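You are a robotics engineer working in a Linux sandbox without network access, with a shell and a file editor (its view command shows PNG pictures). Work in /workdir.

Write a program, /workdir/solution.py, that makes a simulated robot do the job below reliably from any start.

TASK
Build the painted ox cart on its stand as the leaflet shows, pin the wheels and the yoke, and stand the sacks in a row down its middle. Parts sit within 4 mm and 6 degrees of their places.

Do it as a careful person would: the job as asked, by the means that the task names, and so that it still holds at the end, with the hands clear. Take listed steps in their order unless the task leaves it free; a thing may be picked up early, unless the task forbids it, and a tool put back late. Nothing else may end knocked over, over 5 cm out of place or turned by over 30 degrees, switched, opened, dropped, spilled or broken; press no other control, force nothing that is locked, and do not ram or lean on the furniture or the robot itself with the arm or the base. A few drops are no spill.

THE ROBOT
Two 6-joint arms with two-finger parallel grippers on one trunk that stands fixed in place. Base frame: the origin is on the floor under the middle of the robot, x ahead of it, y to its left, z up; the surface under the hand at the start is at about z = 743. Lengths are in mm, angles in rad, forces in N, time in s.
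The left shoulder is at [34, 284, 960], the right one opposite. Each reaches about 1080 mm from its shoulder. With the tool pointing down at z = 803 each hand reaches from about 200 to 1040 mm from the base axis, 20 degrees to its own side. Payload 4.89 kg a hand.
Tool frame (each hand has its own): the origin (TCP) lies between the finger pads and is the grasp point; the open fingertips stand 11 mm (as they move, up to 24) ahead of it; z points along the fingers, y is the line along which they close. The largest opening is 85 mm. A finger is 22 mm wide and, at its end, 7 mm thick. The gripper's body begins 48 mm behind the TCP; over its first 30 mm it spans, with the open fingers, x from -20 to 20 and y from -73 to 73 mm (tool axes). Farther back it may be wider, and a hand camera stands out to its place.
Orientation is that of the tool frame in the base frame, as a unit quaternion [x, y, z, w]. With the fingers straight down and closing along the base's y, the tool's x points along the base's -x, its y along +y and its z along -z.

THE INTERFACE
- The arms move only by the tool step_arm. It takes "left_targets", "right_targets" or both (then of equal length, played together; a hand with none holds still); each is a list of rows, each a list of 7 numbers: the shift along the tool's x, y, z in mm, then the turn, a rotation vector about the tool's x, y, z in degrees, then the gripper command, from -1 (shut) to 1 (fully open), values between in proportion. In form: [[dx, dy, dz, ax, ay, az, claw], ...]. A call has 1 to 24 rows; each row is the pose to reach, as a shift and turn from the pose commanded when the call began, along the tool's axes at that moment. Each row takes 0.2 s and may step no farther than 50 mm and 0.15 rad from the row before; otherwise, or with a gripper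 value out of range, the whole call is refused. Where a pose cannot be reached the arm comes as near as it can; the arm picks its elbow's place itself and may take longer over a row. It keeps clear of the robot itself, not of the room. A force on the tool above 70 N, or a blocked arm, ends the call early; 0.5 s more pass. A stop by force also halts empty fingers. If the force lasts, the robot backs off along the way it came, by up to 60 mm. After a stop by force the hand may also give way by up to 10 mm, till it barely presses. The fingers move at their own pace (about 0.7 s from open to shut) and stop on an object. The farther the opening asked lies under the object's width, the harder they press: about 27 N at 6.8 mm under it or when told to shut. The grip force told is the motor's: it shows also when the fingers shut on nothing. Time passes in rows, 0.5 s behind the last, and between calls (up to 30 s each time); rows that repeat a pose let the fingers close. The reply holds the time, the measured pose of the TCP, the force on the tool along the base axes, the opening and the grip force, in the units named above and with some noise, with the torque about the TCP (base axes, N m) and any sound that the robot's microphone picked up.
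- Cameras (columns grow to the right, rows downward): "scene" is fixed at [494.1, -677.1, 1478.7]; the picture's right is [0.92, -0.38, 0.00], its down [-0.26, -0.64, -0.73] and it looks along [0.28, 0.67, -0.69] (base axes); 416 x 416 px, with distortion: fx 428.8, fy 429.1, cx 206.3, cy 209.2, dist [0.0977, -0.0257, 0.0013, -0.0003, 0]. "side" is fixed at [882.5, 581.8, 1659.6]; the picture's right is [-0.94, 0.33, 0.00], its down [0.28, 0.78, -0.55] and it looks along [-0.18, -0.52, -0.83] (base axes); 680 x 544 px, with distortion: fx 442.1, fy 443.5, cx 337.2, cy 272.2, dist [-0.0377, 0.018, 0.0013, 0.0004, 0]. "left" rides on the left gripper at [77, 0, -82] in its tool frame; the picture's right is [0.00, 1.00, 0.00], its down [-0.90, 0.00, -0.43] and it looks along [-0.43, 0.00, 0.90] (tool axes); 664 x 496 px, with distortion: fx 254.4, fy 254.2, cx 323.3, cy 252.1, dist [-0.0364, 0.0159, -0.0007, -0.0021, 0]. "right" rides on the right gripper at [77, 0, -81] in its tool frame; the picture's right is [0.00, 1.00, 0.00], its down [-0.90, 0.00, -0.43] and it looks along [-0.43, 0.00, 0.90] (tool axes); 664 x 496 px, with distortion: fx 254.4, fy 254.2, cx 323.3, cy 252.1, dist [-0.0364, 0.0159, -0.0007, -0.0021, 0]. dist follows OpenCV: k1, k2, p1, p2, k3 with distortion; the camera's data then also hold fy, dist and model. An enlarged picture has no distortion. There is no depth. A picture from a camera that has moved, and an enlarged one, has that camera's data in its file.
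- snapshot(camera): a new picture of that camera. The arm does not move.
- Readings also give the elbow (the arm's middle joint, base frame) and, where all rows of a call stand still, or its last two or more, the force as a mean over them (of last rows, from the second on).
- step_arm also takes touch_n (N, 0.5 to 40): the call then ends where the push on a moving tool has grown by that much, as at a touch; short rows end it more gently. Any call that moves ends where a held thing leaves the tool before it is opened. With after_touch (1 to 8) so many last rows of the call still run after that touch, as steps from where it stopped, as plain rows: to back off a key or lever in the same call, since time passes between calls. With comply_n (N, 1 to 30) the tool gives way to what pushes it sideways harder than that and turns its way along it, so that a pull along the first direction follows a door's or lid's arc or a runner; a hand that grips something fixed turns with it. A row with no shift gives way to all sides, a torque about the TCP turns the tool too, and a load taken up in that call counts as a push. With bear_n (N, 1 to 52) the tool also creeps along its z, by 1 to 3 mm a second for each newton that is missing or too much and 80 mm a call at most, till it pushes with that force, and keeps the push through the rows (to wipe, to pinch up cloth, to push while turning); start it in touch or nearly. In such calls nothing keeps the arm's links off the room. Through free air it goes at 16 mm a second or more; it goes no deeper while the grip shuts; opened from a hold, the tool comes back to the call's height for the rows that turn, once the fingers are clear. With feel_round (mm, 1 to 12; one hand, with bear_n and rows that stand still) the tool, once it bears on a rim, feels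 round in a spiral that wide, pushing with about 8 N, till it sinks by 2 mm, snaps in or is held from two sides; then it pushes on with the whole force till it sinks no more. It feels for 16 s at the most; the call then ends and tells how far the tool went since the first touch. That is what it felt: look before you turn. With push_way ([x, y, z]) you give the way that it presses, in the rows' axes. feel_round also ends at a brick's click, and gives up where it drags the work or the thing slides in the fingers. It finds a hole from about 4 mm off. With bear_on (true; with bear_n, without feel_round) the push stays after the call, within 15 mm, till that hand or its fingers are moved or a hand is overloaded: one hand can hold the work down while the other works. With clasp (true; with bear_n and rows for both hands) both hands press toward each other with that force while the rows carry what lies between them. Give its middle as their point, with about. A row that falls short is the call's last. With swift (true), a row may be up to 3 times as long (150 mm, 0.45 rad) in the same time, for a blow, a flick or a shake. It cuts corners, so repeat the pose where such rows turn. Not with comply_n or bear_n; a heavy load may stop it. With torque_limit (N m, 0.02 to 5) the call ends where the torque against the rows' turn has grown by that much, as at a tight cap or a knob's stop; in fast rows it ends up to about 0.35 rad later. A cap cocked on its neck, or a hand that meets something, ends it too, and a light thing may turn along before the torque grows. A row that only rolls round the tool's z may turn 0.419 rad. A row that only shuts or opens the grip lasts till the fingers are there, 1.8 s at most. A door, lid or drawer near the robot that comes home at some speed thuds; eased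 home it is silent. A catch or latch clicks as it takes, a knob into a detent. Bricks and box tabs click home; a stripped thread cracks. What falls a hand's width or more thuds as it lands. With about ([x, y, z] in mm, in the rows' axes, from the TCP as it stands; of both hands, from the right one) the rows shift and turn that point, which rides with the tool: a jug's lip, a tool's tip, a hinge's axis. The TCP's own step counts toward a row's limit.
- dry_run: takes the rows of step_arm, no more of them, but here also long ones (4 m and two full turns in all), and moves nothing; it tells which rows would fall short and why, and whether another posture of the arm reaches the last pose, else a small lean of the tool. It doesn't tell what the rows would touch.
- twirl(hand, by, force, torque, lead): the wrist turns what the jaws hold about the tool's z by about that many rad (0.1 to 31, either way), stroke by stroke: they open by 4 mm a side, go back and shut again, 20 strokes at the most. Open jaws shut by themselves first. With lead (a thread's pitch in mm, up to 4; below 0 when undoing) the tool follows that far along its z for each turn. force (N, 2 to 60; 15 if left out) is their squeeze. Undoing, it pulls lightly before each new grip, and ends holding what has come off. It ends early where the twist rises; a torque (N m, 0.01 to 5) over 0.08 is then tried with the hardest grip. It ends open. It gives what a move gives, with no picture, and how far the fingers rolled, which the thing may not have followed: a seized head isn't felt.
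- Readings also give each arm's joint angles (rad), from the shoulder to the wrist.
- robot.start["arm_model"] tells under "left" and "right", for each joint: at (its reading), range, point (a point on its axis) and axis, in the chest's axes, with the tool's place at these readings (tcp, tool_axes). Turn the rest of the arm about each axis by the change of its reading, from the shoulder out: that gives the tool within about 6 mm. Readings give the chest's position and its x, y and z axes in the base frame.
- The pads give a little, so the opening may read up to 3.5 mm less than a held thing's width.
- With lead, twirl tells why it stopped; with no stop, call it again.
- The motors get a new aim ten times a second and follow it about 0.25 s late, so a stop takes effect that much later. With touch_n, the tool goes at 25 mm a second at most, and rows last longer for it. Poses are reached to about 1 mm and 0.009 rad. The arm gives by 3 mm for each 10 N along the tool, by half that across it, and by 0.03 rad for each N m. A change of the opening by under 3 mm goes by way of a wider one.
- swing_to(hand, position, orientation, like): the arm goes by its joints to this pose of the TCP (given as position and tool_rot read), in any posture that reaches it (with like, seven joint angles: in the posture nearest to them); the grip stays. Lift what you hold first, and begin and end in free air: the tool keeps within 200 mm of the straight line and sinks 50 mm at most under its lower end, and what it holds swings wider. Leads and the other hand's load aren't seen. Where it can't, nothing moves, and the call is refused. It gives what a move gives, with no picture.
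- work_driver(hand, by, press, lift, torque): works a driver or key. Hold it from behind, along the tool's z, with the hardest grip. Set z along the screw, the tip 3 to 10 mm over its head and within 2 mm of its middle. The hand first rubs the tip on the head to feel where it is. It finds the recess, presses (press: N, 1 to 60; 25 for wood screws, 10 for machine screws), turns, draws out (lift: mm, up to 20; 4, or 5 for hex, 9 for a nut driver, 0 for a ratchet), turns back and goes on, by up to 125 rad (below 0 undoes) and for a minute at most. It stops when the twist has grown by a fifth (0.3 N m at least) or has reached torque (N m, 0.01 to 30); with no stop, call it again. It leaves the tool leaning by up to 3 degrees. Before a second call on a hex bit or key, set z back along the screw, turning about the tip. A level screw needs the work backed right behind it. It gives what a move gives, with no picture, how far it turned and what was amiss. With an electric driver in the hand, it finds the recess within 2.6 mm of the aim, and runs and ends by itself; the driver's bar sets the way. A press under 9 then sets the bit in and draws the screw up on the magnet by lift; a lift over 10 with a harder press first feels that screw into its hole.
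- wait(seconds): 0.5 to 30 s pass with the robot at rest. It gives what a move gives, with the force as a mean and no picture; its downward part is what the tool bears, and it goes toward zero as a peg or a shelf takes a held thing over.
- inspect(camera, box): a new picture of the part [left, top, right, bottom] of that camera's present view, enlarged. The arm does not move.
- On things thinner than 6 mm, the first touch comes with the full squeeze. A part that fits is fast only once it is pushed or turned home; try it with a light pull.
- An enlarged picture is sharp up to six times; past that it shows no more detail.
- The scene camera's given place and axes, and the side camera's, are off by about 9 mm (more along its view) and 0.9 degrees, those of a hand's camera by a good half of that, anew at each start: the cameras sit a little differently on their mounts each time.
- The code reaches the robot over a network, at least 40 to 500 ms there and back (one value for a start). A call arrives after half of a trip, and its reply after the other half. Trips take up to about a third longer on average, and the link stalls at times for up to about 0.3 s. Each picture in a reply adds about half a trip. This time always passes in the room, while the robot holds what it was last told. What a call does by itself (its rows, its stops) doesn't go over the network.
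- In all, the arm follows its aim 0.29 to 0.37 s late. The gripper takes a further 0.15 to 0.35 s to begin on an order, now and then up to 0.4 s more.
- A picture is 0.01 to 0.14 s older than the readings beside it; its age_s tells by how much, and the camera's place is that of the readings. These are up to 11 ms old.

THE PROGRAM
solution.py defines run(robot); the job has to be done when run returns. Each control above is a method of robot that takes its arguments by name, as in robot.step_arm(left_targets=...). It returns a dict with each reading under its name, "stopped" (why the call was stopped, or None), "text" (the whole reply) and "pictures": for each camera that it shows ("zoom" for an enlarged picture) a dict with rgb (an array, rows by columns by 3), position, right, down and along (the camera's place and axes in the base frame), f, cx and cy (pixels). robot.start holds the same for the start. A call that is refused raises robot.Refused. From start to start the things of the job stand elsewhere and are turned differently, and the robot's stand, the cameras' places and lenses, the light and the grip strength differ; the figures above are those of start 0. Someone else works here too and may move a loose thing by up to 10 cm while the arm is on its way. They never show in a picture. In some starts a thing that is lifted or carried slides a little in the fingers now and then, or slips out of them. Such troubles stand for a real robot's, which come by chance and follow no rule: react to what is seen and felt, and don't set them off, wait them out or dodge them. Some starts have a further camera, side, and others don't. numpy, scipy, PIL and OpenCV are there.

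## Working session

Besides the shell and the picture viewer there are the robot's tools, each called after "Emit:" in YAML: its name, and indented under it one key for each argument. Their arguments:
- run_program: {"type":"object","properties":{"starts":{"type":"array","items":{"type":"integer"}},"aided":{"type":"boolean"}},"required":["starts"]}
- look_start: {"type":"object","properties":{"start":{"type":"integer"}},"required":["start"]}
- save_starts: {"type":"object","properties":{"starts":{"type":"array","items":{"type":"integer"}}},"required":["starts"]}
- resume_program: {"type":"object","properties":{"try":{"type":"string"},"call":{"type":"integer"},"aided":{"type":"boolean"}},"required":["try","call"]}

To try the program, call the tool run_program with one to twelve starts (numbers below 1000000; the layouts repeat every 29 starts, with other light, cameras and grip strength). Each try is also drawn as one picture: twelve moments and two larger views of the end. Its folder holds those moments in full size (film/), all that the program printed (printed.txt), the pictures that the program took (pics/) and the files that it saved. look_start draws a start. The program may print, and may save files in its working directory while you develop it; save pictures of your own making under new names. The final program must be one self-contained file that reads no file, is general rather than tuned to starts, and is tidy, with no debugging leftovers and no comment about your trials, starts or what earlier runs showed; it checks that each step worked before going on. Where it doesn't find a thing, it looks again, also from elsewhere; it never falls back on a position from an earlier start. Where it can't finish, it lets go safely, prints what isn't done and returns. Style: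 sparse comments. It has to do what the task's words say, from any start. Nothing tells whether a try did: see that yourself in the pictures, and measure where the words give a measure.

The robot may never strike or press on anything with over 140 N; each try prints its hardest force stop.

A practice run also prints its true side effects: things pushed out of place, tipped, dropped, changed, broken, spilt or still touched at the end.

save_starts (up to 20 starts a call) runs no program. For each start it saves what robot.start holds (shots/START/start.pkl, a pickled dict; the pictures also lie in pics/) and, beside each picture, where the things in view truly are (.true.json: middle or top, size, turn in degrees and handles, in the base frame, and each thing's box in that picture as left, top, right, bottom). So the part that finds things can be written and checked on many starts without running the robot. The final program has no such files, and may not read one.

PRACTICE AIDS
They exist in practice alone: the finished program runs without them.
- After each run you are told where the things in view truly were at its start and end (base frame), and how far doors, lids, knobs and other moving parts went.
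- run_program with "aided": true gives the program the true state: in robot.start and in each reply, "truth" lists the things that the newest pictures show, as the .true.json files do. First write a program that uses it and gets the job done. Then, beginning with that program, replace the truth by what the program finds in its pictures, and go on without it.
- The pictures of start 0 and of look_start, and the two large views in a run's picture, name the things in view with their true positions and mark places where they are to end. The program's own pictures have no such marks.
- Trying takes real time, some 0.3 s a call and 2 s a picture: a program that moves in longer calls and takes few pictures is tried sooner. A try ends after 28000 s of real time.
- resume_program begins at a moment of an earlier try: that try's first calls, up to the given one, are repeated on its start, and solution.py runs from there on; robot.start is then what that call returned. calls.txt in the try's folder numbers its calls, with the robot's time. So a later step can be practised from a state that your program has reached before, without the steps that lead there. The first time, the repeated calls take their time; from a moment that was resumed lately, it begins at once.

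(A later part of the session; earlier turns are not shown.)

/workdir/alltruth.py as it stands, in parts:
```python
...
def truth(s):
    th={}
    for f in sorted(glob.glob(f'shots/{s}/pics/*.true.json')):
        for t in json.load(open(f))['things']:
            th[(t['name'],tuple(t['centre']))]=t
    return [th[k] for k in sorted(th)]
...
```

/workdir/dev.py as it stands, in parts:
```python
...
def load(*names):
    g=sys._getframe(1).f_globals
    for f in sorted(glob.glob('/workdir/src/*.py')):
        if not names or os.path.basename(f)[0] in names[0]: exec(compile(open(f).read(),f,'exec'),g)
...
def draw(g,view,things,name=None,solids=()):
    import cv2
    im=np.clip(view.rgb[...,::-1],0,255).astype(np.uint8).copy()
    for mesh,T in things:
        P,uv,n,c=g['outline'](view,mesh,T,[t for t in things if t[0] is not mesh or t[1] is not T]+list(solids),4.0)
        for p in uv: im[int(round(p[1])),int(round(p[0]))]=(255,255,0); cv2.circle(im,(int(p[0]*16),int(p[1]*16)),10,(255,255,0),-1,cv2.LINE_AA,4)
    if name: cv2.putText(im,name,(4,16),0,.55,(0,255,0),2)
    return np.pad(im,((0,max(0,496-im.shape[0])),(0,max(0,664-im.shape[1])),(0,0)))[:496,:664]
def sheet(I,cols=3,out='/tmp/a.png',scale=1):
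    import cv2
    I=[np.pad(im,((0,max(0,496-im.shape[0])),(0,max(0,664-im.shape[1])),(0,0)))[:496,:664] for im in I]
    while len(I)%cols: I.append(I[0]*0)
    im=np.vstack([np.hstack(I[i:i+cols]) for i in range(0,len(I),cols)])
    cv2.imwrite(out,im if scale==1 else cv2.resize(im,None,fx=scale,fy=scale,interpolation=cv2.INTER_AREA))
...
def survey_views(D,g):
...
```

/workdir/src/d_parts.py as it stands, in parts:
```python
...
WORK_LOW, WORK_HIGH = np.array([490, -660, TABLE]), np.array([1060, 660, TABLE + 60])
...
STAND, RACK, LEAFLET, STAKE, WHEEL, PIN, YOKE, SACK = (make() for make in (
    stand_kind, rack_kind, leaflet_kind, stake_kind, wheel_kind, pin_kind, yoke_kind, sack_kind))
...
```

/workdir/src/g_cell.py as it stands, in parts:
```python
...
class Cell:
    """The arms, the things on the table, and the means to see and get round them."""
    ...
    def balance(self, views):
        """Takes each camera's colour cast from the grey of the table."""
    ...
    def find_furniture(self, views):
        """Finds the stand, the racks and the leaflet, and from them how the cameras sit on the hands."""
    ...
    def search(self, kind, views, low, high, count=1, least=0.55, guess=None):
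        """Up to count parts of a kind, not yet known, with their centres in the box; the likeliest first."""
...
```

```bash
cd /workdir; cat src/j_run.py; cat devlog.py drops.py
```

```text
# ---------------------------------------------------------------- the job

class Builder(Hands):

    def __init__(self, robot):
        super().__init__(robot)
        self.steps, self.sweeps, self.drawn = [], 1, np.zeros(3)

    def loose(self, kind):
        return [t for t in self.things if t.kind is kind and not self.seat_of(t)]

    def open_seats(self, seats):
        taken = [self.seat_of(t) for t in self.things]
        return [seat for seat in seats if seat not in taken]

    def views_round(self, centre, reach):
        P = fill([block(-reach, reach, -reach, reach, 0, 0, shift(*centre[:2], TABLE + 40))], reach / 2)
        return self.views_of(P, 3, ranges=(300, 380))

    def next_sweep(self):
        self.sweeps += 1
        return self.sweep(self.sweeps)

    def refind_holder(self, holder):
        """Finds the stand or a rack anew, with what it bears."""
        group = [holder, *self.riders(holder)]
        middle = apply(holder.at, holder.kind.mesh.middle)
        for wide in (False, True):
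            views = self.next_sweep() if wide else self.views_round(middle, 180)
            start = holder.local
            self.fit(views, group, [holder.play((8, 8, 0.01, 0.01, 0.01, 3))], COARSE[1:])
            if self.fit(views, group, [holder.play(SLIDING)], (4, 2, 1.5))[0] > 0.55:
                return
            holder.local = start
            members = [(t.kind, t.local) for t in group]
            everything, self.things = self.things, [t for t in self.things if t not in group]
            found = self.find_large(views, members, holder.centre - (150, 150, 20), holder.centre + (150, 150, 20))
            self.things = everything
            if found:
                holder.local = found[0].local
                if self.fit(views, group, [holder.play(SLIDING)], (4, 2, 1.5))[0] > 0.55:
                    return
                holder.local = start
        raise self.doubt(holder, f'the {holder.kind.name} is not found')

    def lodge(self, part):
        """Enters a part that was found, with the stand or a rack if it sticks in a seat or slot."""
        self.things.append(part)
        for home in self.homes(part.kind):
            out, travel = way_out(home)
            off = part.centre - home.centre
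            if np.linalg.norm(np.cross(off, out)) < 8 and -4 < off @ out < travel and angle(part.at[:3, 2], home.at[:3, 2]) < 15:
                part.hand_to(home.parent)

    def look_closely(self, guess):
        """Finds a part at or near the pose of guess, or gives None."""
        kind, views, reach = guess.kind, [], 30 + guess.kind.radius / 3
        for count in (2, 1):
            views = self.views_of(bounds(guess), count, 35, earlier=views)
            found = self.search(kind, views, guess.centre - reach, guess.centre + reach, guess=guess)
            note('close', kind.name, len(views), [(t.centre, t.at[:3, 2], kind.apart(t.at, guess.at)) for t in found])  #dev
            if found and np.all(np.array(kind.apart(found[0].at, guess.at)) < (6, 12)):
                break
        return found[0] if found else None

    def look_for(self, kind, centre):
        """Looks for a part round a point, and then all over the table."""
        for reach in (200, 0, 0):
            low, high = WORK_LOW - (60, 0, 0), WORK_HIGH + (100, 0, 160)
            if reach:
                low[:2], high[:2] = np.maximum(low, centre - reach)[:2], np.minimum(high, centre + reach)[:2]
            views = self.views_round(centre, reach) if reach else self.next_sweep()
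            for guess in self.search(kind, views, low, high, 2, 0.3):
                found = self.look_closely(guess)
                if found:
                    return found
        return None

    def examine(self, part):
        """Makes sure where a part is."""
        if part.parent is not None:
            self.refind_holder(part.parent)
            views, start = self.views_of(bounds(part), 2, 22, [part]), part.local
            support, = self.fit(views, [part], [part.play(ANY_WAY)], (6, *FINE))
            note('examine', part.kind.name, support, untwist(inv(start) @ part.local))  #dev
            if support > SEEN + 0.1:
                part.hand_to(None)
                self.things.remove(part)
                return self.lodge(part)
            part.local = start
        self.things.remove(part)
        found = self.look_closely(part) or self.look_for(part.kind, part.centre)
        note('looked for', part.kind.name, found and (found.centre, found.at[:3, 2], found.centre - part.centre))  #dev
        if found:
            self.lodge(found)

    def find_fallen(self, arm):
        """Looks for what has slipped out of the hand, and whether it has upset anything on the cart."""
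        part, arm.held = arm.held, None
        self.things.remove(part)
        arm.grip(40)
        centre = part.centre
        found = self.look_for(part.kind, centre)
        note('fallen', part.kind.name, centre, found and (found.centre, found.at[:3, 2], found.at[:3, 0]))  #dev
        if found:
            self.lodge(found)
        if depth_in(self.stand.blocks()[:2], (centre * (1, 1, 0) + self.stand.centre * UP)[None])[0] < part.kind.radius + 20:
            self.review()

    def clear_doubts(self):
        for arm in self.arms:
            if arm.held:
                arm.grip(0)
                if arm.width < 2:
                    self.find_fallen(arm)
            if arm.bumped:
                arm.bumped = False
                self.doubts += [t for t in self.things if t.kind in (STAND, RACK)]
            if arm.held and self.doubts and self.doubts != [arm.held]:
                self.park(arm)
        while self.doubts:
            thing = self.doubts.pop()
            if thing.kind in (STAND, RACK):
                self.refind_holder(thing)
            elif thing in self.things and thing.parent not in self.arms:
                self.examine(thing)

    def slide_stand(self, way):
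        """Draws the stand along the table by its tongue."""
        stand, room = self.stand, self.room()
        ends = [Thing(STAND, moved(stand.at, d)) for d in (0 * way, way)]
        options = []
        for arm, grasp in itertools.product(self.arms, STAND.grasps):
            here = best_stance(arm, room, grasp.T, grasp.span, ends[0])
            there = best_stance(arm, self.room(without=[stand, *self.riders(stand)]), grasp.T, grasp.span, ends[1])
            options.append((grasp.cost + here.cost + there.cost, arm, grasp, here))
        cost, arm, grasp, stance = min(options, key=by_cost)
        if not np.isfinite(cost):
            raise Mishap('the stand cannot be taken hold of')
        self.seize(stand, arm, grasp, self.come_to(stand, arm, grasp, stance))
        start = arm.at
        try:
            arm.line(moved(start, way), 2, touch_n=25)
            note('slid', untwist(inv(start) @ arm.at), arm.force, arm.torque)  #dev
        finally:
            gone = (arm.at - start)[:3, 3] * (1, 1, 0)
            stand.local, self.drawn = moved(stand.local, gone), self.drawn + gone
            self.doubts.append(stand)
            self.release(arm, grasp.span + 2 * stance.gap)

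    def way_nearer(self, parts, seat, cost):
        """The least shift of the stand that makes the seat easy to reach, or None."""
        stand, home = self.stand, self.stand.local
        others = [b for t in self.things if stand not in (t, t.parent) for b in t.blocks()]
        plate = fill(stand.blocks()[2:3], 7)
        tight = min(depth_in(others, plate).min() - 0.5, 5)
        best = (cost - 1.5, None)
        for far, side in itertools.product((15, 25, 35, 44, 60, 80), (0, 25, -25)):
            way = -far * turn('z', side)[:3, 0]
            if all(depth_in(others, plate + k * way).min() > tight for k in (0.25, 0.5, 0.75, 1)):
                stand.local = moved(home, way)
                cost = min(Planner(self, part).move(part, seat).cost for part in parts)
                best = min(best, (cost + far / 25 + 3 * (far > 45), way), key=by_cost)
        stand.local = home
        return best[1]

    def let_go(self, arm):
        """Lowers the held part onto a free place by feel, however it lies in the hand."""
        for p, yaw in itertools.product(Planner(self, arm.held).places, (0, 90, -90)):
            stops = self.way_to(arm, tool_down(p + 200 * UP, yaw))
            if stops:
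                arm.follow(stops)
                arm.line(moved(arm.at, -175 * UP), 5, touch_n=4)
                return self.let_loose(arm, arm.width + 25)
        raise Mishap(f'there is no place to set the {arm.held.kind.name} down')

    def carry_on(self, arm, seat):
        """Does the next thing with a held part; after repeated troubles it is grasped anew."""
        arm.troubles += 1
        step = NO_STEP
        if arm.held.kind is seat.kind and arm.troubles < 5:
            step = Planner(self, arm.held).onward(arm, arm.present_grasp(), seat, mount=arm.troubles < 3)
        note('onward', arm.name, arm.troubles, step.cost, step.seat and step.seat.centre, step.meeting and step.meeting.place[:3, 3])  #dev
        if step.meeting:
            self.hand_over(arm, step.meeting)
        elif step.seat is seat:
            self.mount(arm, seat)
        elif step.seat:
            self.lay(arm, step.seat)
        else:
            self.let_go(arm)

    def fetch(self, seat):
        """Picks up a part for the seat, and mounts it if that can be done in one grasp."""
        kind, parts = seat.kind, self.loose(seat.kind)
        if not parts:
            found = self.look_for(kind, self.stand.centre)
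            if found is None:
                raise Mishap(f'no {kind.name} is found')
            return self.lodge(found)
        seats = [seat] + [other for other in self.open_seats(self.seats) if other.kind is kind and other is not seat]
        planners = [Planner(self, part) for part in parts]
        planner = share_out(planners, seats)
        plan = planner.move(planner.part, seat)
        if kind in (GATE, SIDE) and plan.cost > 5 and planner.part.parent and not self.drawn.any():
            way = self.way_nearer(parts, seat, plan.cost)
            note('draw nearer', plan.cost, way)  #dev
            if way is not None:
                return self.slide_stand(way)
        if plan.cost > 13:
            for other in [planner] + planners:
                detour = other.detour(seat, 2 * plan.cost)
                if detour.arm:
                    planner, plan = other, detour
                    break
        part = planner.part
        if plan.arm is None or sum(self.missed.values()) > 2 and part.parent is None:
            self.missed.clear()
            dragging = planner.dragging()
            if dragging is None:
                raise self.doubt(part, f'no way is found to bring a {kind.name} to its place')
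            return self.drag(part, *dragging)
        note('==', kind.name, plan.arm.name, plan.cost, plan.direct, part.centre, '->', seat.centre, 'z', (part.at @ plan.take.spin @ plan.grasp.T)[:3, 2], plan.take.gap, kind.grasps.index(plan.grasp))  #dev
        self.pick(part, plan)
        if plan.direct:
            plan.arm.troubles += 1
            self.mount(plan.arm, seat)

    def fill(self, seat):
        fails = 0
        self.missed.clear()
        for _ in range(30):
            self.variety = min(1.5 * fails, 4)
            try:
                self.clear_doubts()
                if not self.open_seats([seat]) or fails > 12:
                    break
                holder = next((arm for arm in self.arms if arm.held), None)
                self.carry_on(holder, seat) if holder else self.fetch(seat)
            except Mishap as mishap:
                print(f'Trying again: {mishap}.')
                note('mishap')  #dev
                fails += 1
        return not self.open_seats([seat])

    def review(self):
        """Looks the cart over from all sides, and doubts what doesn't seem to sit right."""
        if not self.riders(self.stand):
            return
        P = np.concatenate([bounds(t) for t in self.riders(self.stand)])
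        views = self.views_of(P, 4, 10, self.riders(self.stand), (280, 350))
        self.fit(views, [self.stand], [self.stand.play(SLIDING)], (4, 2, 1))
        for part in self.riders(self.stand):
            start = part.local
            support, = self.fit(views, [part], [part.play((1.5, 1.5, 1.5, 2, 2, 2))], (3, 1.5, 1))
            note('review', part.kind.name, support, untwist(inv(start) @ part.local))  #dev
            if support < SEEN or not self.seat_of(part):
                self.doubts.append(part)
            part.local = start

    def build(self):
        self.survey()
        if self.unseen:
            raise Mishap('the stand, the racks or the leaflet are not found')
        note('survey', [(t.kind.name, t.centre) for t in self.things if t.parent is None])  #dev
        for name, kind, places in leaflet_steps():
            seats = sorted((Thing(kind, T, self.stand) for T in places), key=lambda seat: -seat.centre[0])
            self.steps += [(name, seat) for seat in seats]
        self.seats = [seat for _, seat in self.steps]
        self.doubts = self.loose(PIN)
        for _ in range(3):
            for seat in self.seats:
                if not self.fill(seat):
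                    return
                if np.linalg.norm(self.drawn) > 46 and seat.kind is SIDE:
                    self.slide_stand(-self.drawn)
            self.review()
            self.clear_doubts()
            if not self.open_seats(self.seats):
                return

    def finish(self):
        for arm in self.arms:
            try:
                if arm.held and arm.width > 2:
                    self.let_go(arm)
            except Mishap as mishap:
                print(f'Trouble: {mishap}.')
        for arm in self.arms + self.arms[:1]:
            self.park(arm)


def run(robot):
    builder = Builder(robot)
    try:
        builder.build()
    except (Mishap, robot.Refused) as trouble:
        print(f'Stopped: {trouble}.')
    builder.finish()
    undone = [name for name, seat in builder.steps if builder.open_seats([seat])]
    if undone or not builder.steps:
        print('Not done:', ', '.join(undone) or 'the whole cart')
    else:
        print('The cart is built, pinned and loaded.')
import pickle as _pk
_LOG=[None]
def _fmt(x):
    if isinstance(x,(float,np.floating)): return f'{x:.2f}'.rstrip('0').rstrip('.') if abs(x)<30 else f'{x:.0f}'
    if isinstance(x,(list,tuple,np.ndarray)): return '['+' '.join(map(_fmt,x))+']'
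    return str(x)
def note(*a):
    L=_LOG[0];line=f'{L.n} {L.t:.0f}s '+' '.join(map(_fmt,a))
    if L.notes: L.notes.write(line+'\n');L.notes.flush()
    else: print(line)
class _Log:
    def __init__(s,robot):
        s.r=robot;s.Refused=robot.Refused;s.start=robot.start;s.k=0;s.truth={};s.f=open('replies00.pkl','wb');s.notes=open('notes.txt','w');s.put('start',{},robot.start);s.n=0;s.t=0
    def put(s,name,kw,r):
        r=dict(r);r['pictures']={k:{a:(cv2.imencode('.png',b)[1] if a=='rgb' else b) for a,b in p.items()} for k,p in (r.get('pictures') or {}).items()}
        _pk.dump((name,kw,r),s.f);s.f.flush()
        if s.f.tell()>20e6: s.f.close();s.k+=1;s.f=open(f'replies{s.k:02d}.pkl','wb')
    def __getattr__(s,name):
        def call(**kw):
            r=getattr(s.r,name)(**kw);s.n+=1;s.t=r.get('time',s.t);s.put(name,kw,r)
            if r.get('pictures') and r.get('truth'):
                new=r['truth']['things'] if isinstance(r['truth'],dict) else r['truth'];s.truth={k:t for k,t in s.truth.items() if k[0]>s.n-16};s.truth.update({(s.n,i):t for i,t in enumerate(new)})
            if r.get('stopped') and 'as much as was asked' not in r['stopped']: note('STOP',r['stopped'])
            return r
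        return call
_run=run
def run(robot):
    _LOG[0]=_Log(robot)
    _run(_LOG[0])
_search=Cell.search
_NAMES={'stake':'stake','gate':'gate','side':'cart side','wheel':'wheel','pin':'pin','yoke':'yoke','sack':'sack'}
def _s(self,kind,views,low,high,count=1,least=.55,guess=None):
    L=_LOG[0];r=_search(self,kind,views,low,high,count,least,guess)
    if L.notes and L.n>60:
        tr=[t for t in L.truth.values() if _NAMES[kind.name] in t['name']]
        D=dict(kind=kind.name,low=low,high=high,count=count,least=least,guess=guess and guess.at,found=[t.at for t in r],truth=tr,seats=[(s.kind.name,s.local) for s in self.seats],
          things=[(t.kind.name,t.at,t.parent in self.arms) for t in self.things],
          views=[dict(rgb=cv2.imencode('.png',v.rgb.astype(np.uint8))[1],f=v.f,centre=v.centre,size=v.size,pose=v.pose,white=v.camera.white,blockers=[(m.__dict__,T) for m,T in v.blockers],arm=[a.name for a in self.arms if a.camera is v.camera][0]) for v in views])
        _pk.dump(D,open(f'search_{L.n:04d}.pkl','wb'))
        for t in r[:1]:
            if tr:
                c=apply(t.at,kind.mesh.middle);b=min(tr,key=lambda u:np.linalg.norm(u['centre']-c));note('  truth',b['centre'],b['yaw'],b['tilt'],'off',c-b['centre'],'tilt',angle(t.at[:3,2],UP))
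    return r
Cell.search=_s
# ---- dev harness: lets parts fall on purpose, to test the recovery
_H={'rng':None,'due':False,'done':[]}
_SHARE={'stake':.4,'gate':.6,'side':.5,'wheel':.6,'pin':.5,'yoke':.8,'sack':.5}
_fill=Builder.fill
def _f(self,seat):
    if _H['rng'] is None: _H['rng']=np.random.default_rng(int(abs(self.robot.start['left_position'][0])*10))
    if seat in _H['done']: return True
    _H['done'].append(seat);_H['due']=_H['rng'].random()<_SHARE[seat.kind.name]
    if not _fill(self,seat): note('FAILED SEAT',seat.kind.name)
    return True
Builder.fill=_f
_follow=Arm.follow
def _fo(self,stops):
    if not(self.held and _H['due']): return _follow(self,stops)
    _H['due']=False
    qs=[q for a,b in zip(stops,stops[1:]) for q in self.between(a,b,24,6.5)];k=int(_H['rng'].uniform(0,1)*len(qs))+1
    poses=[self.tool(q) for q in (qs+qs[-1:]*4)[:k+3]]
    if len(poses)>12: self.run(poses[:-12]);poses=poses[-12:]
    o=self.at;claw=min(2*(self.width+22)/OPEN-1,1)
    rows=[[*map(float,untwist(inv(o)@T)),claw if i>=len(poses)-4 else -1] for i,T in enumerate(poses)]
    self.read(self.robot.step_arm(**{self.name+'_targets':rows}));note('DROP',self.held.kind.name,k,len(qs),self.held.centre)
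    raise Mishap('dropped on purpose')
Arm.follow=_fo
```

```bash
cd /workdir; cat /tmp/v6.py; echo ------; cat mock.py; echo -----; cat /tmp/pl1.py; echo ------; cat /tmp/mockd.py; ls runs
```

```text
from dev import *; load('abcdefg'); import cv2; from alltruth import truth
def note(*a): pass
g=globals();OUT={}
NAME={'ox yoke':YOKE,'brass pin':PIN,'little coffee sack':SACK}
for s in map(int,sys.argv[1:]):
    A,V=survey_views(f'runs/010_start{s}',g);t0=time.time()
    class R: start=pickle.load(open(f'shots/{s}/start.pkl','rb'))
    c=Cell(R);c.arms=list(A.values());c.balance(V);ok=c.find_furniture(V);t1=time.time()
    if not ok: print(s,'FAIL',len(c.things));continue
    tr=truth(s);m=f"{s} stand {apply(c.stand.at,(-55,0,-60))-[t for t in tr if t['name']=='cart stand'][0]['centre']} leaflet {c.things[-1].at[:3,3]} {heading(c.things[-1].at):.0f}"
    for kind,n in((YOKE,1),(SACK,3),(PIN,3)):
        P=c.search(kind,V,WORK_LOW,WORK_HIGH,n);c.things+=P;m+=f'\n   {kind.name} {len(P)}'
        for t in tr:
            if NAME.get(t['name']) is kind and P:
                p=min(P,key=lambda p:np.linalg.norm(p.centre-t['centre']))
                ax=(turn('z',t['yaw']-90)@turn('y',-t['tilt']))[:3,2] if kind is PIN else UP
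                m+=f" {apply(p.at,kind.mesh.middle)-t['centre']} {angle(p.at[:3,2],-ax if abs(ax[2])<.5 else ax):.0f}"
    print(m,round(t1-t0,1),round(time.time()-t1,1))
    OUT[s]=[(t.kind.name,t.at) for t in c.things]
pickle.dump(OUT,open('/tmp/sv2.pkl','wb'))
------
"""kinematic mock: no pictures, perfect perception; exercises planning and control flow"""
from dev import *; load()
g=globals();VERB=os.environ.get('V')
def note(*a):
    if VERB or a[0] in('draw nearer','onward'): print('   ',*[np.round(x,1) if isinstance(x,(float,np.ndarray)) else x for x in a])
class Robot:
    class Refused(Exception): pass
    def __init__(s,n):
        s.start=pickle.load(open(f'shots/{n}/start.pkl','rb'));s.r={k:v for k,v in s.start.items() if k!='pictures'};s.t=0;s.w={};s.calls=0;s.pics=0
    def step_arm(s,**kw):
        h='left' if 'left_targets' in kw else 'right';rows=kw[h+'_targets'];T0=pose(s.r[h+'_position'],Rotation.from_quat(s.r[h+'_tool_rot']).as_matrix());prev=T0
        assert 1<=len(rows)<=24
        for r in rows:
            T=T0@twist(r[:6]);d,a=apart(prev,T);prev=T
            if d>50 or a>8.59: raise s.Refused(f'row {d} {a}')
            s.t+=max(.2,d/25 if 'touch_n' in kw else 0)
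            arm=B.arms[h=='right']
            if arm.joints(T,.06) is None: print('   unreachable row',h,T[:3,3],T[:3,2])
        s.t+=1;s.calls+=1;s.r[h+'_position']=T[:3,3];s.r[h+'_tool_rot']=Rotation.from_matrix(T[:3,:3]).as_quat();w=(rows[-1][6]+1)*42.5
        s.r[h+'_width']=w if w>0 else s.w[h]
        return dict(s.r)
    def wait(s,seconds): return dict(s.r)
class V:
    def __init__(s,arm): s.pose=arm.at@NOMINAL_MOUNT
def look(self,arm,P=None,margin=0): self.robot.pics+=1;self.robot.t+=.5;return V(arm)
def survey(self):
    self.sweep();self.things=truth_things(g,N);self.stand=self.things[0];self.unseen=[]
    if N in LF: [t for t in self.things if t.kind is LEAFLET][0].local=shift(*LF[N][:2],743)@turn('z',LF[N][2])
    for _ in range(2):
        self.things.append(Thing(SACK,pose(Planner(self,Thing(SACK)).places[-1])))
LF={0:(994,48,2),1:(1007,8,2),2:(1011,-108,1),3:(968,56,5),5:(953,-43,3),7:(1015,76,1),11:(998,112,5),12:(1004,-81,-1),20:(1014,-44,-2),21:(1016,-3,-1),18:(1015,0,0),26:(1015,0,0)}
Cell.look=look;Cell.survey=survey;Cell.fit=lambda self,views,things,*a:[.8]*len(things)
_ex=Builder.examine
def examine(self,part):
    self.search=lambda kind,*a,**k:[Thing(kind,kind.squared(part.at))];_ex(self,part)
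Builder.examine=examine
_sz=Hands.seize
def seize(self,part,arm,grasp,st): self.robot.w[arm.name]=grasp.width;self.robot.n=getattr(self.robot,'n',0)+1;_sz(self,part,arm,grasp,st)
Hands.seize=seize
_in=Builder.__init__
def init(self,r): global B;B=self;_in(self,r)
Builder.__init__=init
if __name__=='__main__':
  for N in map(int,sys.argv[1:]):
    R=Robot(N);t0=time.time();print(N,end=' ');run(R);print(f'   robot {R.t:.0f}s calls {R.calls} pics {R.pics} picks {R.n} cpu {time.time()-t0:.0f}s',flush=True)
-----
"""planner test on random resting poses of dropped parts"""
from mock import *
import mock
N=int(sys.argv[1]);mock.N=N;kinds=sys.argv[2].split(',');n=int(sys.argv[3])
R=Robot(N);B=Builder(R);B.things=truth_things(g,N);B.stand=B.things[0];B.unseen=[]
for name,kind,places in leaflet_steps(): B.steps+=[(name,Thing(kind,T,B.stand)) for T in places]
B.seats=[s for _,s in B.steps];rng=np.random.default_rng(N);all_things=list(B.things)
for name in kinds:
  for it in range(n):
    seats=[s for nm,s in B.steps if s.kind.name==name];seat=seats[rng.integers(len(seats))];kind=seat.kind
    B.things=[t for t in all_things if t.parent is None]+[Thing(s.kind,s.local,B.stand) for s in B.seats[:B.seats.index(seat)]]
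    order=[k for _,k,_ in leaflet_steps()]
    B.things+=[t for t in all_things if t.parent is not None and order.index(t.kind)>order.index(kind)]
    blocks=[b for t in B.things for b in t.blocks()]
    while True:
        r=rng.integers(len(kind.rests));p=np.array([rng.uniform(540,930),rng.uniform(-400,400),0]);lv=sorted(B.levels(p+[0,0,800]));p[2]=lv[rng.integers(len(lv))]
        T=turn('z',rng.uniform(0,360))@kind.rests[r];part=Thing(kind,moved(T,p-apply(T,kind.mesh.middle)*(1,1,0)))
        if depth_in(blocks,apply(part.at,fill(kind.blocks,5,.5))).min()>0: break
    B.things.append(part);t0=time.time();P=Planner(B,part);plan=P.move(part,seat);d=plan.cost;chain=''
    if d>13:
        det=P.detour(seat,2*d)
        if det.arm:
            plan=det;arm,gr=plan.arm,plan.grasp
            for _ in range(4):
                st=P.onward(arm,gr,seat,mount=bool(chain))
                if st.meeting: chain+='H';arm,gr=B.other(arm),st.meeting.grasp
                else: chain+='M' if st.seat is seat else ('S' if st.cost<AIMLESS else 's') if st.seat else '?';break
    takes=sum(np.isfinite(P.take(a,gr,part).cost) for a in B.arms for gr in kind.grasps)
    if plan.arm is None:
        dr=P.dragging();chain=f'drag {dr and (dr[0].name,dr[1][:3,2].round(1),dr[2].round())}'
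    print(name,'rest',r,part.centre.round(),'seat',seat.centre.round()[:2],f'direct {d:.1f} plan {plan.cost:.1f}',chain,'takes',takes,f'{time.time()-t0:.0f}s',flush=True)
------
from mock import *
import mock
exec(open('drops.py').read(),mock.g)
rng=np.random.default_rng(1);B0=lambda:mock.B
def look_for(self,kind,centre):
    self.views_round(centre,200);blocks=[b for t in self.things for b in t.blocks()]
    while True:
        r=rng.integers(len(kind.rests));p=centre*(1,1,0)+np.r_[rng.normal(size=2)*60,0];lv=sorted(self.levels(p+[0,0,800]));p[2]=lv[rng.integers(len(lv))]
        T=turn('z',rng.uniform(0,360))@kind.rests[r];part=Thing(kind,moved(T,p-apply(T,kind.mesh.middle)*(1,1,0)))
        if p[0]>520 and depth_in(blocks,apply(part.at,fill(kind.blocks,5,.5))).min()>0: print('   landed',kind.name,r,part.centre.round());return part
Builder.look_for=look_for
_st=Robot.step_arm
def st(s,**kw):
    h='left' if 'left_targets' in kw else 'right'
    if kw[h+'_targets'][-1][6]>-1 and B0().arms[h=='right'].held: s.w[h]=0
    s.w.setdefault(h,0)
    return _st(s,**kw)
Robot.step_arm=st
for N in map(int,sys.argv[1:]):
    mock.N=N;mock.g['_H'].update(rng=None,done=[]);R=Robot(N);t0=time.time();print(N,end=' ');run(R);print(f'   robot {R.t:.0f}s calls {R.calls} pics {R.pics} picks {R.n} cpu {time.time()-t0:.0f}s',flush=True)
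003_start0
004_start0
005_start0
006_start0
007_start1
008_start0
009_start0
010_start0
010_start1
010_start11
010_start12
010_start2
010_start20
010_start21
010_start3
010_start5
010_start7
011_start0
012_start0
013_start1
013_start12
013_start5
013_start8
014_start2
014_start20
014_start21
014_start3
```

```bash
cd /workdir; cat dev.py; cat sd.py st.py; cat ev.py summ.py ed.py
```

```text
import pickle,glob,json,sys,os,time
import numpy as np
np.set_printoptions(precision=2,suppress=True,linewidth=200)
def load(*names):
    g=sys._getframe(1).f_globals
    for f in sorted(glob.glob('/workdir/src/*.py')):
        if not names or os.path.basename(f)[0] in names[0]: exec(compile(open(f).read(),f,'exec'),g)
class Cam:
    def __init__(s): s.error=np.eye(4); s.offset=np.eye(4); s.white=np.float32([1.04,1.02,.94])
def loadviews(D,g,cams=None):
    from PIL import Image
    cams=cams or {h:Cam() for h in('left','right')};V={}
    for d in pickle.load(open(D+'/log.pkl','rb')):
        d['rgb']=np.array(Image.open(D+'/'+d['name']+'.png')); V[d['name']]=g['View'](d,cams[d['cam']]); V[d['name']].read=d['read']
    return V,cams
def draw(g,view,things,name=None,solids=()):
    import cv2
    im=np.clip(view.rgb[...,::-1],0,255).astype(np.uint8).copy()
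    for mesh,T in things:
        P,uv,n,c=g['outline'](view,mesh,T,[t for t in things if t[0] is not mesh or t[1] is not T]+list(solids),4.0)
        for p in uv: im[int(round(p[1])),int(round(p[0]))]=(255,255,0); cv2.circle(im,(int(p[0]*16),int(p[1]*16)),10,(255,255,0),-1,cv2.LINE_AA,4)
    if name: cv2.putText(im,name,(4,16),0,.55,(0,255,0),2)
    return np.pad(im,((0,max(0,496-im.shape[0])),(0,max(0,664-im.shape[1])),(0,0)))[:496,:664]
def sheet(I,cols=3,out='/tmp/a.png',scale=1):
    import cv2
    I=[np.pad(im,((0,max(0,496-im.shape[0])),(0,max(0,664-im.shape[1])),(0,0)))[:496,:664] for im in I]
    while len(I)%cols: I.append(I[0]*0)
    im=np.vstack([np.hstack(I[i:i+cols]) for i in range(0,len(I),cols)])
    cv2.imwrite(out,im if scale==1 else cv2.resize(im,None,fx=scale,fy=scale,interpolation=cv2.INTER_AREA))
def shapefit(g,views,build,p0,free,reaches,cams=(),intr=False,say=True):
    """build(p)->list of (mesh,T); free: names"""
    p=dict(p0); from scipy.optimize import least_squares
    for reach in reaches:
        th=build(p);obs=[]
        for v in views:
            for k,(m,T) in enumerate(th):
                P,uv,n,c=g['outline'](v,m,T,th[:k]+th[k+1:],5.0)
                if not len(P): continue
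                a,b=m.edges[:,0],m.edges[:,1];d=b-a
                t=np.clip(((P[:,None]-a)*d).sum(2)/np.maximum((d*d).sum(1),1e-9),0,1)
                i=np.linalg.norm(a+t[...,None]*d-P[:,None],axis=2).argmin(1);t=t[np.arange(len(P)),i]
                sc=v.f/np.median(np.linalg.norm(g['apply'](T,P)-v.pose[:3,3],axis=1));r=float(np.clip(reach*sc,1.3,60))
                o,w=g['find_edges'](v,uv,n,c,r);obs.append((v,k,i,t[:,None],n,(uv*n).sum(1)+o,np.sqrt(w),r))
        E0=[c.error.copy() for c in cams];n0=len(free)
        def res(x,raw=False):
            q=dict(p);q.update({f:p[f]+x[j] for j,f in enumerate(free)});th=build(q)
            for j,c in enumerate(cams): c.error=E0[j]@g['twist'](x[n0+6*j:n0+6*j+6])
            out=[]
            for v,k,i,t,n,goal,w,r in obs:
                m,T=th[k];P=m.edges[i,0]*(1-t)+m.edges[i,1]*t
                e=(v.project(g['apply'](T,P))*n).sum(1)-goal
                out.append(e[w>.4] if raw else e*w/r)
            return out if raw else np.concatenate(out+[x*.05])
        s=least_squares(res,np.zeros(n0+6*len(cams)),loss='cauchy',f_scale=.3,diff_step=None,max_nfev=12)
        e=res(s.x,True);p.update({f:p[f]+s.x[j] for j,f in enumerate(free)})
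    if say:
        print('median |res| px',np.median(np.abs(np.concatenate(e))).round(2),[float(np.median(np.abs(k)).round(2)) for k in e if len(k)][:40])
        print({f:round(float(p[f]),2) for f in free},[g['untwist'](c.error) for c in cams])
    return p
def replies(D,decode=True):
    import cv2
    out=[]
    for name in sorted(glob.glob(D+'/replies*.pkl')):
        f=open(name,'rb')
        while True:
            try: n,kw,r=pickle.load(f)
            except EOFError: break
            if decode:
                for p in r['pictures'].values(): p['rgb']=cv2.imdecode(p['rgb'],1)
            out.append((n,kw,r))
    return out
class Replay:
    class Refused(Exception): pass
    class End(BaseException): pass
    def __init__(s,D,stop=10**9): s.log=replies(D);s.start=s.log[0][2];s.n=0;s.stop=stop
    def __getattr__(s,name):
        def call(**kw):
            s.n+=1
            if s.n>=min(len(s.log),s.stop): raise Replay.End('end of log')
            if s.log[s.n][0]!=name: raise Replay.End(f'call {s.n}: {name} but log has {s.log[s.n][0]}')
            return s.log[s.n][2]
        return call
def survey_views(D,g):
    L=replies(D)
    class R: start=L[0][2]
    A={h:g['Arm'](R,h) for h in('left','right')};V=[]
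    for n,kw,r in L[1:]:
        if n=='step_arm':
            for a in A.values(): a.read(r)
        else:
            v=g['View'](list(r['pictures'].values())[0],A[kw['camera']].camera);v.blockers=[s for a in A.values() for s in a.solids()];V.append(v)
    return A,V
def truth_things(g,s):
    from alltruth import truth
    G=type('G',(),{k:staticmethod(v) if callable(v) else v for k,v in g.items() if not k.startswith('__')});tr=truth(s);N=lambda n:[t for t in tr if t['name']==n]
    t=N('cart stand')[0];st=G.Thing(G.STAND,G.pose(t['centre'])@G.turn('z',t['yaw']+90)@G.shift(55,0,60));out=[st]
    for side in(1,-1):
        ga=max(N('cart gate'),key=lambda t:side*t['centre'][1])
        rack=G.Thing(G.RACK,G.pose((*ga['centre'][:2],775))@G.turn('z',ga['yaw']+90)@G.shift(-52))
        out+=[rack]+[G.Thing(k,T,rack) for k,T in G.rack_load(side)]
    out.append(G.Thing(G.LEAFLET,G.shift(990,0,743)))
    for t in N('ox yoke'): out.append(G.Thing(G.YOKE,G.pose((*t['centre'][:2],743))@G.turn('z',t['yaw'])))
    for t in N('little coffee sack')[:1]: out.append(G.Thing(G.SACK,G.pose((*t['centre'][:2],743))))
    for t in N('brass pin'): out.append(G.Thing(G.PIN,G.pose(np.add(t['centre'],(0,0,-.5*(t['tilt']<5))))@G.turn('z',t['yaw']-90)@G.turn('y',t['tilt']*(1 if t['tilt']>45 else -1))@G.shift(z=4.5)))
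    return out
"""saved searches: restore and draw. sd.py start call"""
from dev import *
def case(g,start,n,run='014'):
    D=pickle.load(open(f'runs/{run}_start{start}/search_{int(n):04d}.pkl','rb'));K={k.name:k for k in g.values() if isinstance(k,g['Kind'])};V=[]
    import cv2
    for d in D['views']:
        v=g['View'].__new__(g['View']);v.rgb,v.f,v.centre,v.size,v.given=cv2.imdecode(d['rgb'],1).astype(np.float32),d['f'],d['centre'],d['size'],d['pose'];v.camera=g['Camera']();v.camera.white=d['white'];v.maps={};v.blockers=[];v.arm=d['arm']
        for m,T in d['blockers']:
            M=g["Mesh"]();M.__dict__.update(m);v.blockers.append((M,T))
        V.append(v)
    C=g['Cell'].__new__(g['Cell']);C.things=[g['Thing'](K[n],T) for n,T,h in D['things']];C.stand=C.things[0];C.arms=[]
    C.seats=[g['Thing'](K[n],T,C.stand) for n,T in D['seats']];kind=K[D['kind']]
    known=[t.at[:3,:3]@kind.mesh.middle+t.at[:3,3] for t in C.things if t.kind is kind]
    D['tr']=[t for t in {tuple(np.round(np.array(t['centre'])/3)):t for t in D['truth']}.values() if all(np.linalg.norm(c-t['centre'])>7 for c in known) and np.all(t['centre']>D['low']-10) and np.all(t['centre']<D['high']+10)]
    D['args']=(kind,V,D['low'],D['high'],D['count'],D['least'],D['guess'] is not None and g['Thing'](kind,D['guess']) or None)
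    return C,kind,V,D
if __name__=='__main__':
    load();g=globals();I=[]
    for a in sys.argv[1:]:
        s,n=a.split(':');C,k,V,D=case(g,s,n);print(a,D['tr'],[(apply(T,k.mesh.middle),T[:3,2]) for T in D['found']])
        I+=[draw(g,v,[(k.mesh,T) for T in D['found'][:1]],a,[(t.kind.mesh,t.at) for t in C.things]) for v in V[:3]]
    sheet(I,3,scale=.8)
"""st.py [start:call ...] : run the present search on saved cases (all unique ones without arguments)"""
from dev import *; load(); from sd import case
g=globals()
def note(*a):
    if VERBOSE: print(*[np.round(x,2) if isinstance(x,(float,np.ndarray,list,np.floating)) else x for x in a])
def one(s,n,pic=None):
    C,k,V,D=case(g,s,n);t0=time.time();F=C.search(*D['args']);dt=time.time()-t0
    def err(T): return min([(round(np.linalg.norm(apply(T,k.mesh.middle)-t['centre']),1),round(abs(angle(T[:3,2],UP)-t['tilt']))) for t in D['tr']],default=('?','?'))
    f=lambda L:' '.join('%s/%s'%err(T) for T in L) or '-'
    if pic is not None: pic+=[draw(g,v,[(k.mesh,t.at) for t in F[:1]],f'{s}:{n}',[(t.kind.mesh,t.at) for t in C.things]) for v in (V+V+V)[:3]]
    ok=lambda L:bool(L) and D['tr'] and err(L[0])[0]<3.5 and err(L[0])[1]<10
    new=[t.at for t in F]
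    return bool(ok(new)),bool(ok(D['found'])),f"{s}:{n} {k.name} {'c' if D['guess'] is not None else 'w'}{len(V)} new {f(new)} | old {f(D['found'])} | {dt:.0f}s"
if __name__=='__main__':
  if sys.argv[1]=='all':
    rows=pickle.load(open('search_index.pkl','rb'));seen={};todo=[]
    for r in rows:
        t=r['tr'][-1] if r['tr'] else None
        if t is None or len(sys.argv)>3 and r['kind'] not in sys.argv[3]: continue
        key=(r['f'].split('/')[1],r['kind'],tuple(np.round(np.array(t['centre'])/30)),r['close'],r['nv']>3)
        if key not in seen: seen[key]=1;todo.append((key[0][9:],r['f'][-8:-4]))
    part=int(sys.argv[2]);tot=np.zeros(3,int)
    for s,n in todo[part::2]:
        a,b,l=one(s,n);tot+=(a,b,1)
        if not a: print(l,flush=True)
    print('new, old, all',tot)
  else:
    VERBOSE=True;I=[]
    for a in sys.argv[1:]: print(one(*a.split(':'),I)[2])
    sheet(I,3,scale=.6)
"""ev.py RUN a b : events, short"""
import sys,re
d=sys.argv[1];a,b=int(sys.argv[2]),int(sys.argv[3]);P=open(d+'/printed.txt').read().splitlines();k=0;last=None
pat=sys.argv[4] if len(sys.argv)>4 else 'DROP|fallen|FAILED|onward|==|drag|looked|STOP|touch|examine'
for l in open(d+'/notes.txt').read().splitlines():
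    w=l.split();n=int(w[0])
    if w[2]=='mishap':
        l=f'{n} ! '+(P[k][14:100] if k<len(P) else '');k+=1
        if 'purpose' in l: continue
    elif not re.search(pat,l): continue
    else: l=w[0]+' '+' '.join(w[2:])
    if a<=n<=b:
        l=re.sub(r'(\d\.\d)\d',r'\1',l).replace('[[','[').replace(']]',']')
        key=re.sub(r'[-\d. ]','',l)
        print(l[:135])
"""summ.py RUNPREFIX : short summary of each try"""
import sys,glob,re
for d in sorted(glob.glob(f'runs/{sys.argv[1]}*')):
    L=open(d+'/notes.txt').read().splitlines();P=[l for l in open(d+'/printed.txt').read().splitlines()];k=0
    print('##',d,L[-1].split()[:2],P[-1][:90] if P else '')
    cur='';hold=None
    for l in L:
        w=l.split()
        if w[2]=='==': cur=' '.join(w[3:6]);continue
        if w[2]=='mishap': print('  ',w[0],w[1],cur,'|',P[k][14:130] if k<len(P) else '?');k+=1
        elif w[2]=='insert' and w[3]!='0': print('  ',w[0],cur,'| insert',w[3],l[l.index('short'):l.index('then')])
        elif w[2]=='gauge':
            h=[float(x) for x in re.search(r'in hand \[(.*?)\]',l)[1].split()];s=re.search(r'\[(.*?)\]',l)[1]
            if hold!=cur and (max(map(abs,h[:3]))>2.6 or max(map(abs,h[3:]))>3 or float(s.split()[0])<.5 or w[3]=='1'): print('  ',w[0],cur,'| gauge',w[3],s,h);hold=cur
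        elif w[2] in('looked','examine') and int(w[0])>45 or w[2] in('draw','slid','touch'): print('  ',l[:170])
        elif w[2]=='review':
            s=float(w[4]);v=[float(x) for x in re.search(r'\[(.*?)\]',l)[1].split()]
            if s<.5 or max(map(abs,v[:3]))>2 or max(map(abs,v[3:5]))>3: print('  ',l[:150])
def sub(f,a,b,n=1):
    import glob
    f=glob.glob('/workdir/src/'+f+'_*.py')[0]
    s=open(f).read();assert s.count(a)>=1,(f,a);assert n!=1 or s.count(a)==1,(f,a,s.count(a));open(f,'w').write(s.replace(a,b))
```

```bash
cd /workdir; cat > /tmp/v7.py <<'E'
from dev import *; load('abcdefg'); import cv2; from alltruth import truth
def note(*a): print(*[np.round(x,2) if isinstance(x,(float,np.ndarray,list,np.floating)) else x for x in a])
g=globals()
s=2
A,V=survey_views(f'runs/010_start{s}',g)
class R: start=pickle.load(open(f'shots/{s}/start.pkl','rb'))
c=Cell(R);c.arms=list(A.values());c.balance(V);ok=c.find_furniture(V)
print([(t['name'],t['centre']) for t in truth(s) if 'sack' in t['name']])
c.things+=c.search(YOKE,V,WORK_LOW,WORK_HIGH,1)
VERBOSE=True
P=c.search(SACK,V,WORK_LOW,WORK_HIGH,3)
print([p.centre for p in P])
sheet([draw(g,v,[(p.kind.mesh,p.at) for p in P]) for v in V],3,scale=.7)
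E
./py /tmp/v7.py
```

```text
[('little coffee sack', [597.0, -173.0, 784.0])]
seed yoke [588.76 252.32 757.11] [1.8  1.72 1.57 1.13]
  judge False 0.22 0.82 1.36 [ 604.87 -201.56  766.92] [-0.22  0.97  0.  ]
  judge False 0.24 0.78 2.2 [ 607.24 -209.48  777.65] [ 0.27 -0.91  0.33]
  judge False 0.24 0.77 2.03 [ 607.67 -209.04  768.22] [ 0.28 -0.96  0.03]
  judge True 0.23 0.7 0 [ 605.53 -203.37  763.  ] [-0.23  0.97 -0.  ]
  judge False 0.21 0.73 0.33 [ 601.86 -202.63  770.9 ] [ 0.12 -0.98  0.16]
  judge False 0.22 0.64 0 [ 605.02 -203.01  762.87] [ 0.21 -0.98  0.  ]
  judge False 0.3 0.54 0 [ 610.59 -226.92  762.62] [ 0.22 -0.97  0.01]
seed sack [ 595.64 -169.53  773.18] [0.78 0.75 0.72 0.72]
  judge True 0.71 0.64 0 [ 577.2  -345.48  783.99] [0. 0. 1.]
  judge False 0.73 0.64 0 [ 576.77 -345.55  783.5 ] [0.05 0.01 1.  ]
  judge False 0.16 0.56 0 [ 557.69 -348.4   775.26] [0.88 0.21 0.42]
  judge False 0.16 0.51 0 [ 555.52 -354.39  771.59] [0.84 0.44 0.31]
  judge False 0.29 0.49 4.0 [ 575.86 -346.6   779.24] [ 0.18  0.24 -0.95]
  judge False 0.3 0.48 0 [ 577.45 -345.38  783.54] [-0.    0.01 -1.  ]
  judge False 0.46 0.52 21.34 [ 577.31 -345.13  760.79] [-0.    0.01 -1.  ]
seed sack [ 573.   -343.08  773.18] [1.22 1.18 0.64 0.55]
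seed sack [527.73  19.11 750.55] []
  judge True 0.1 0.13 0 [ 515.56 -546.23  763.  ] [0.14 0.99 0.  ]
  judge True 0.08 0.12 0 [ 515.19 -557.6   763.  ] [ 0.19  0.98 -0.  ]
  judge True 0.12 0.1 0 [ 516.47 -555.37  763.  ] [ 0.12 -0.99  0.  ]
  judge True 0.06 0.11 0 [ 510.23 -546.76  784.  ] [-0.  0.  1.]
  judge False 0.12 0.14 3.72 [ 515.01 -556.81  765.09] [ 0.18  0.87 -0.45]
seed sack [ 520.18 -561.91  750.55] [0.25 0.22 0.22 0.17]
seed sack [520.18 426.58 743.  ] []
[array([ 577.19, -345.49,  771.99]), array([ 608.24, -215.06,  763.  ])]
```

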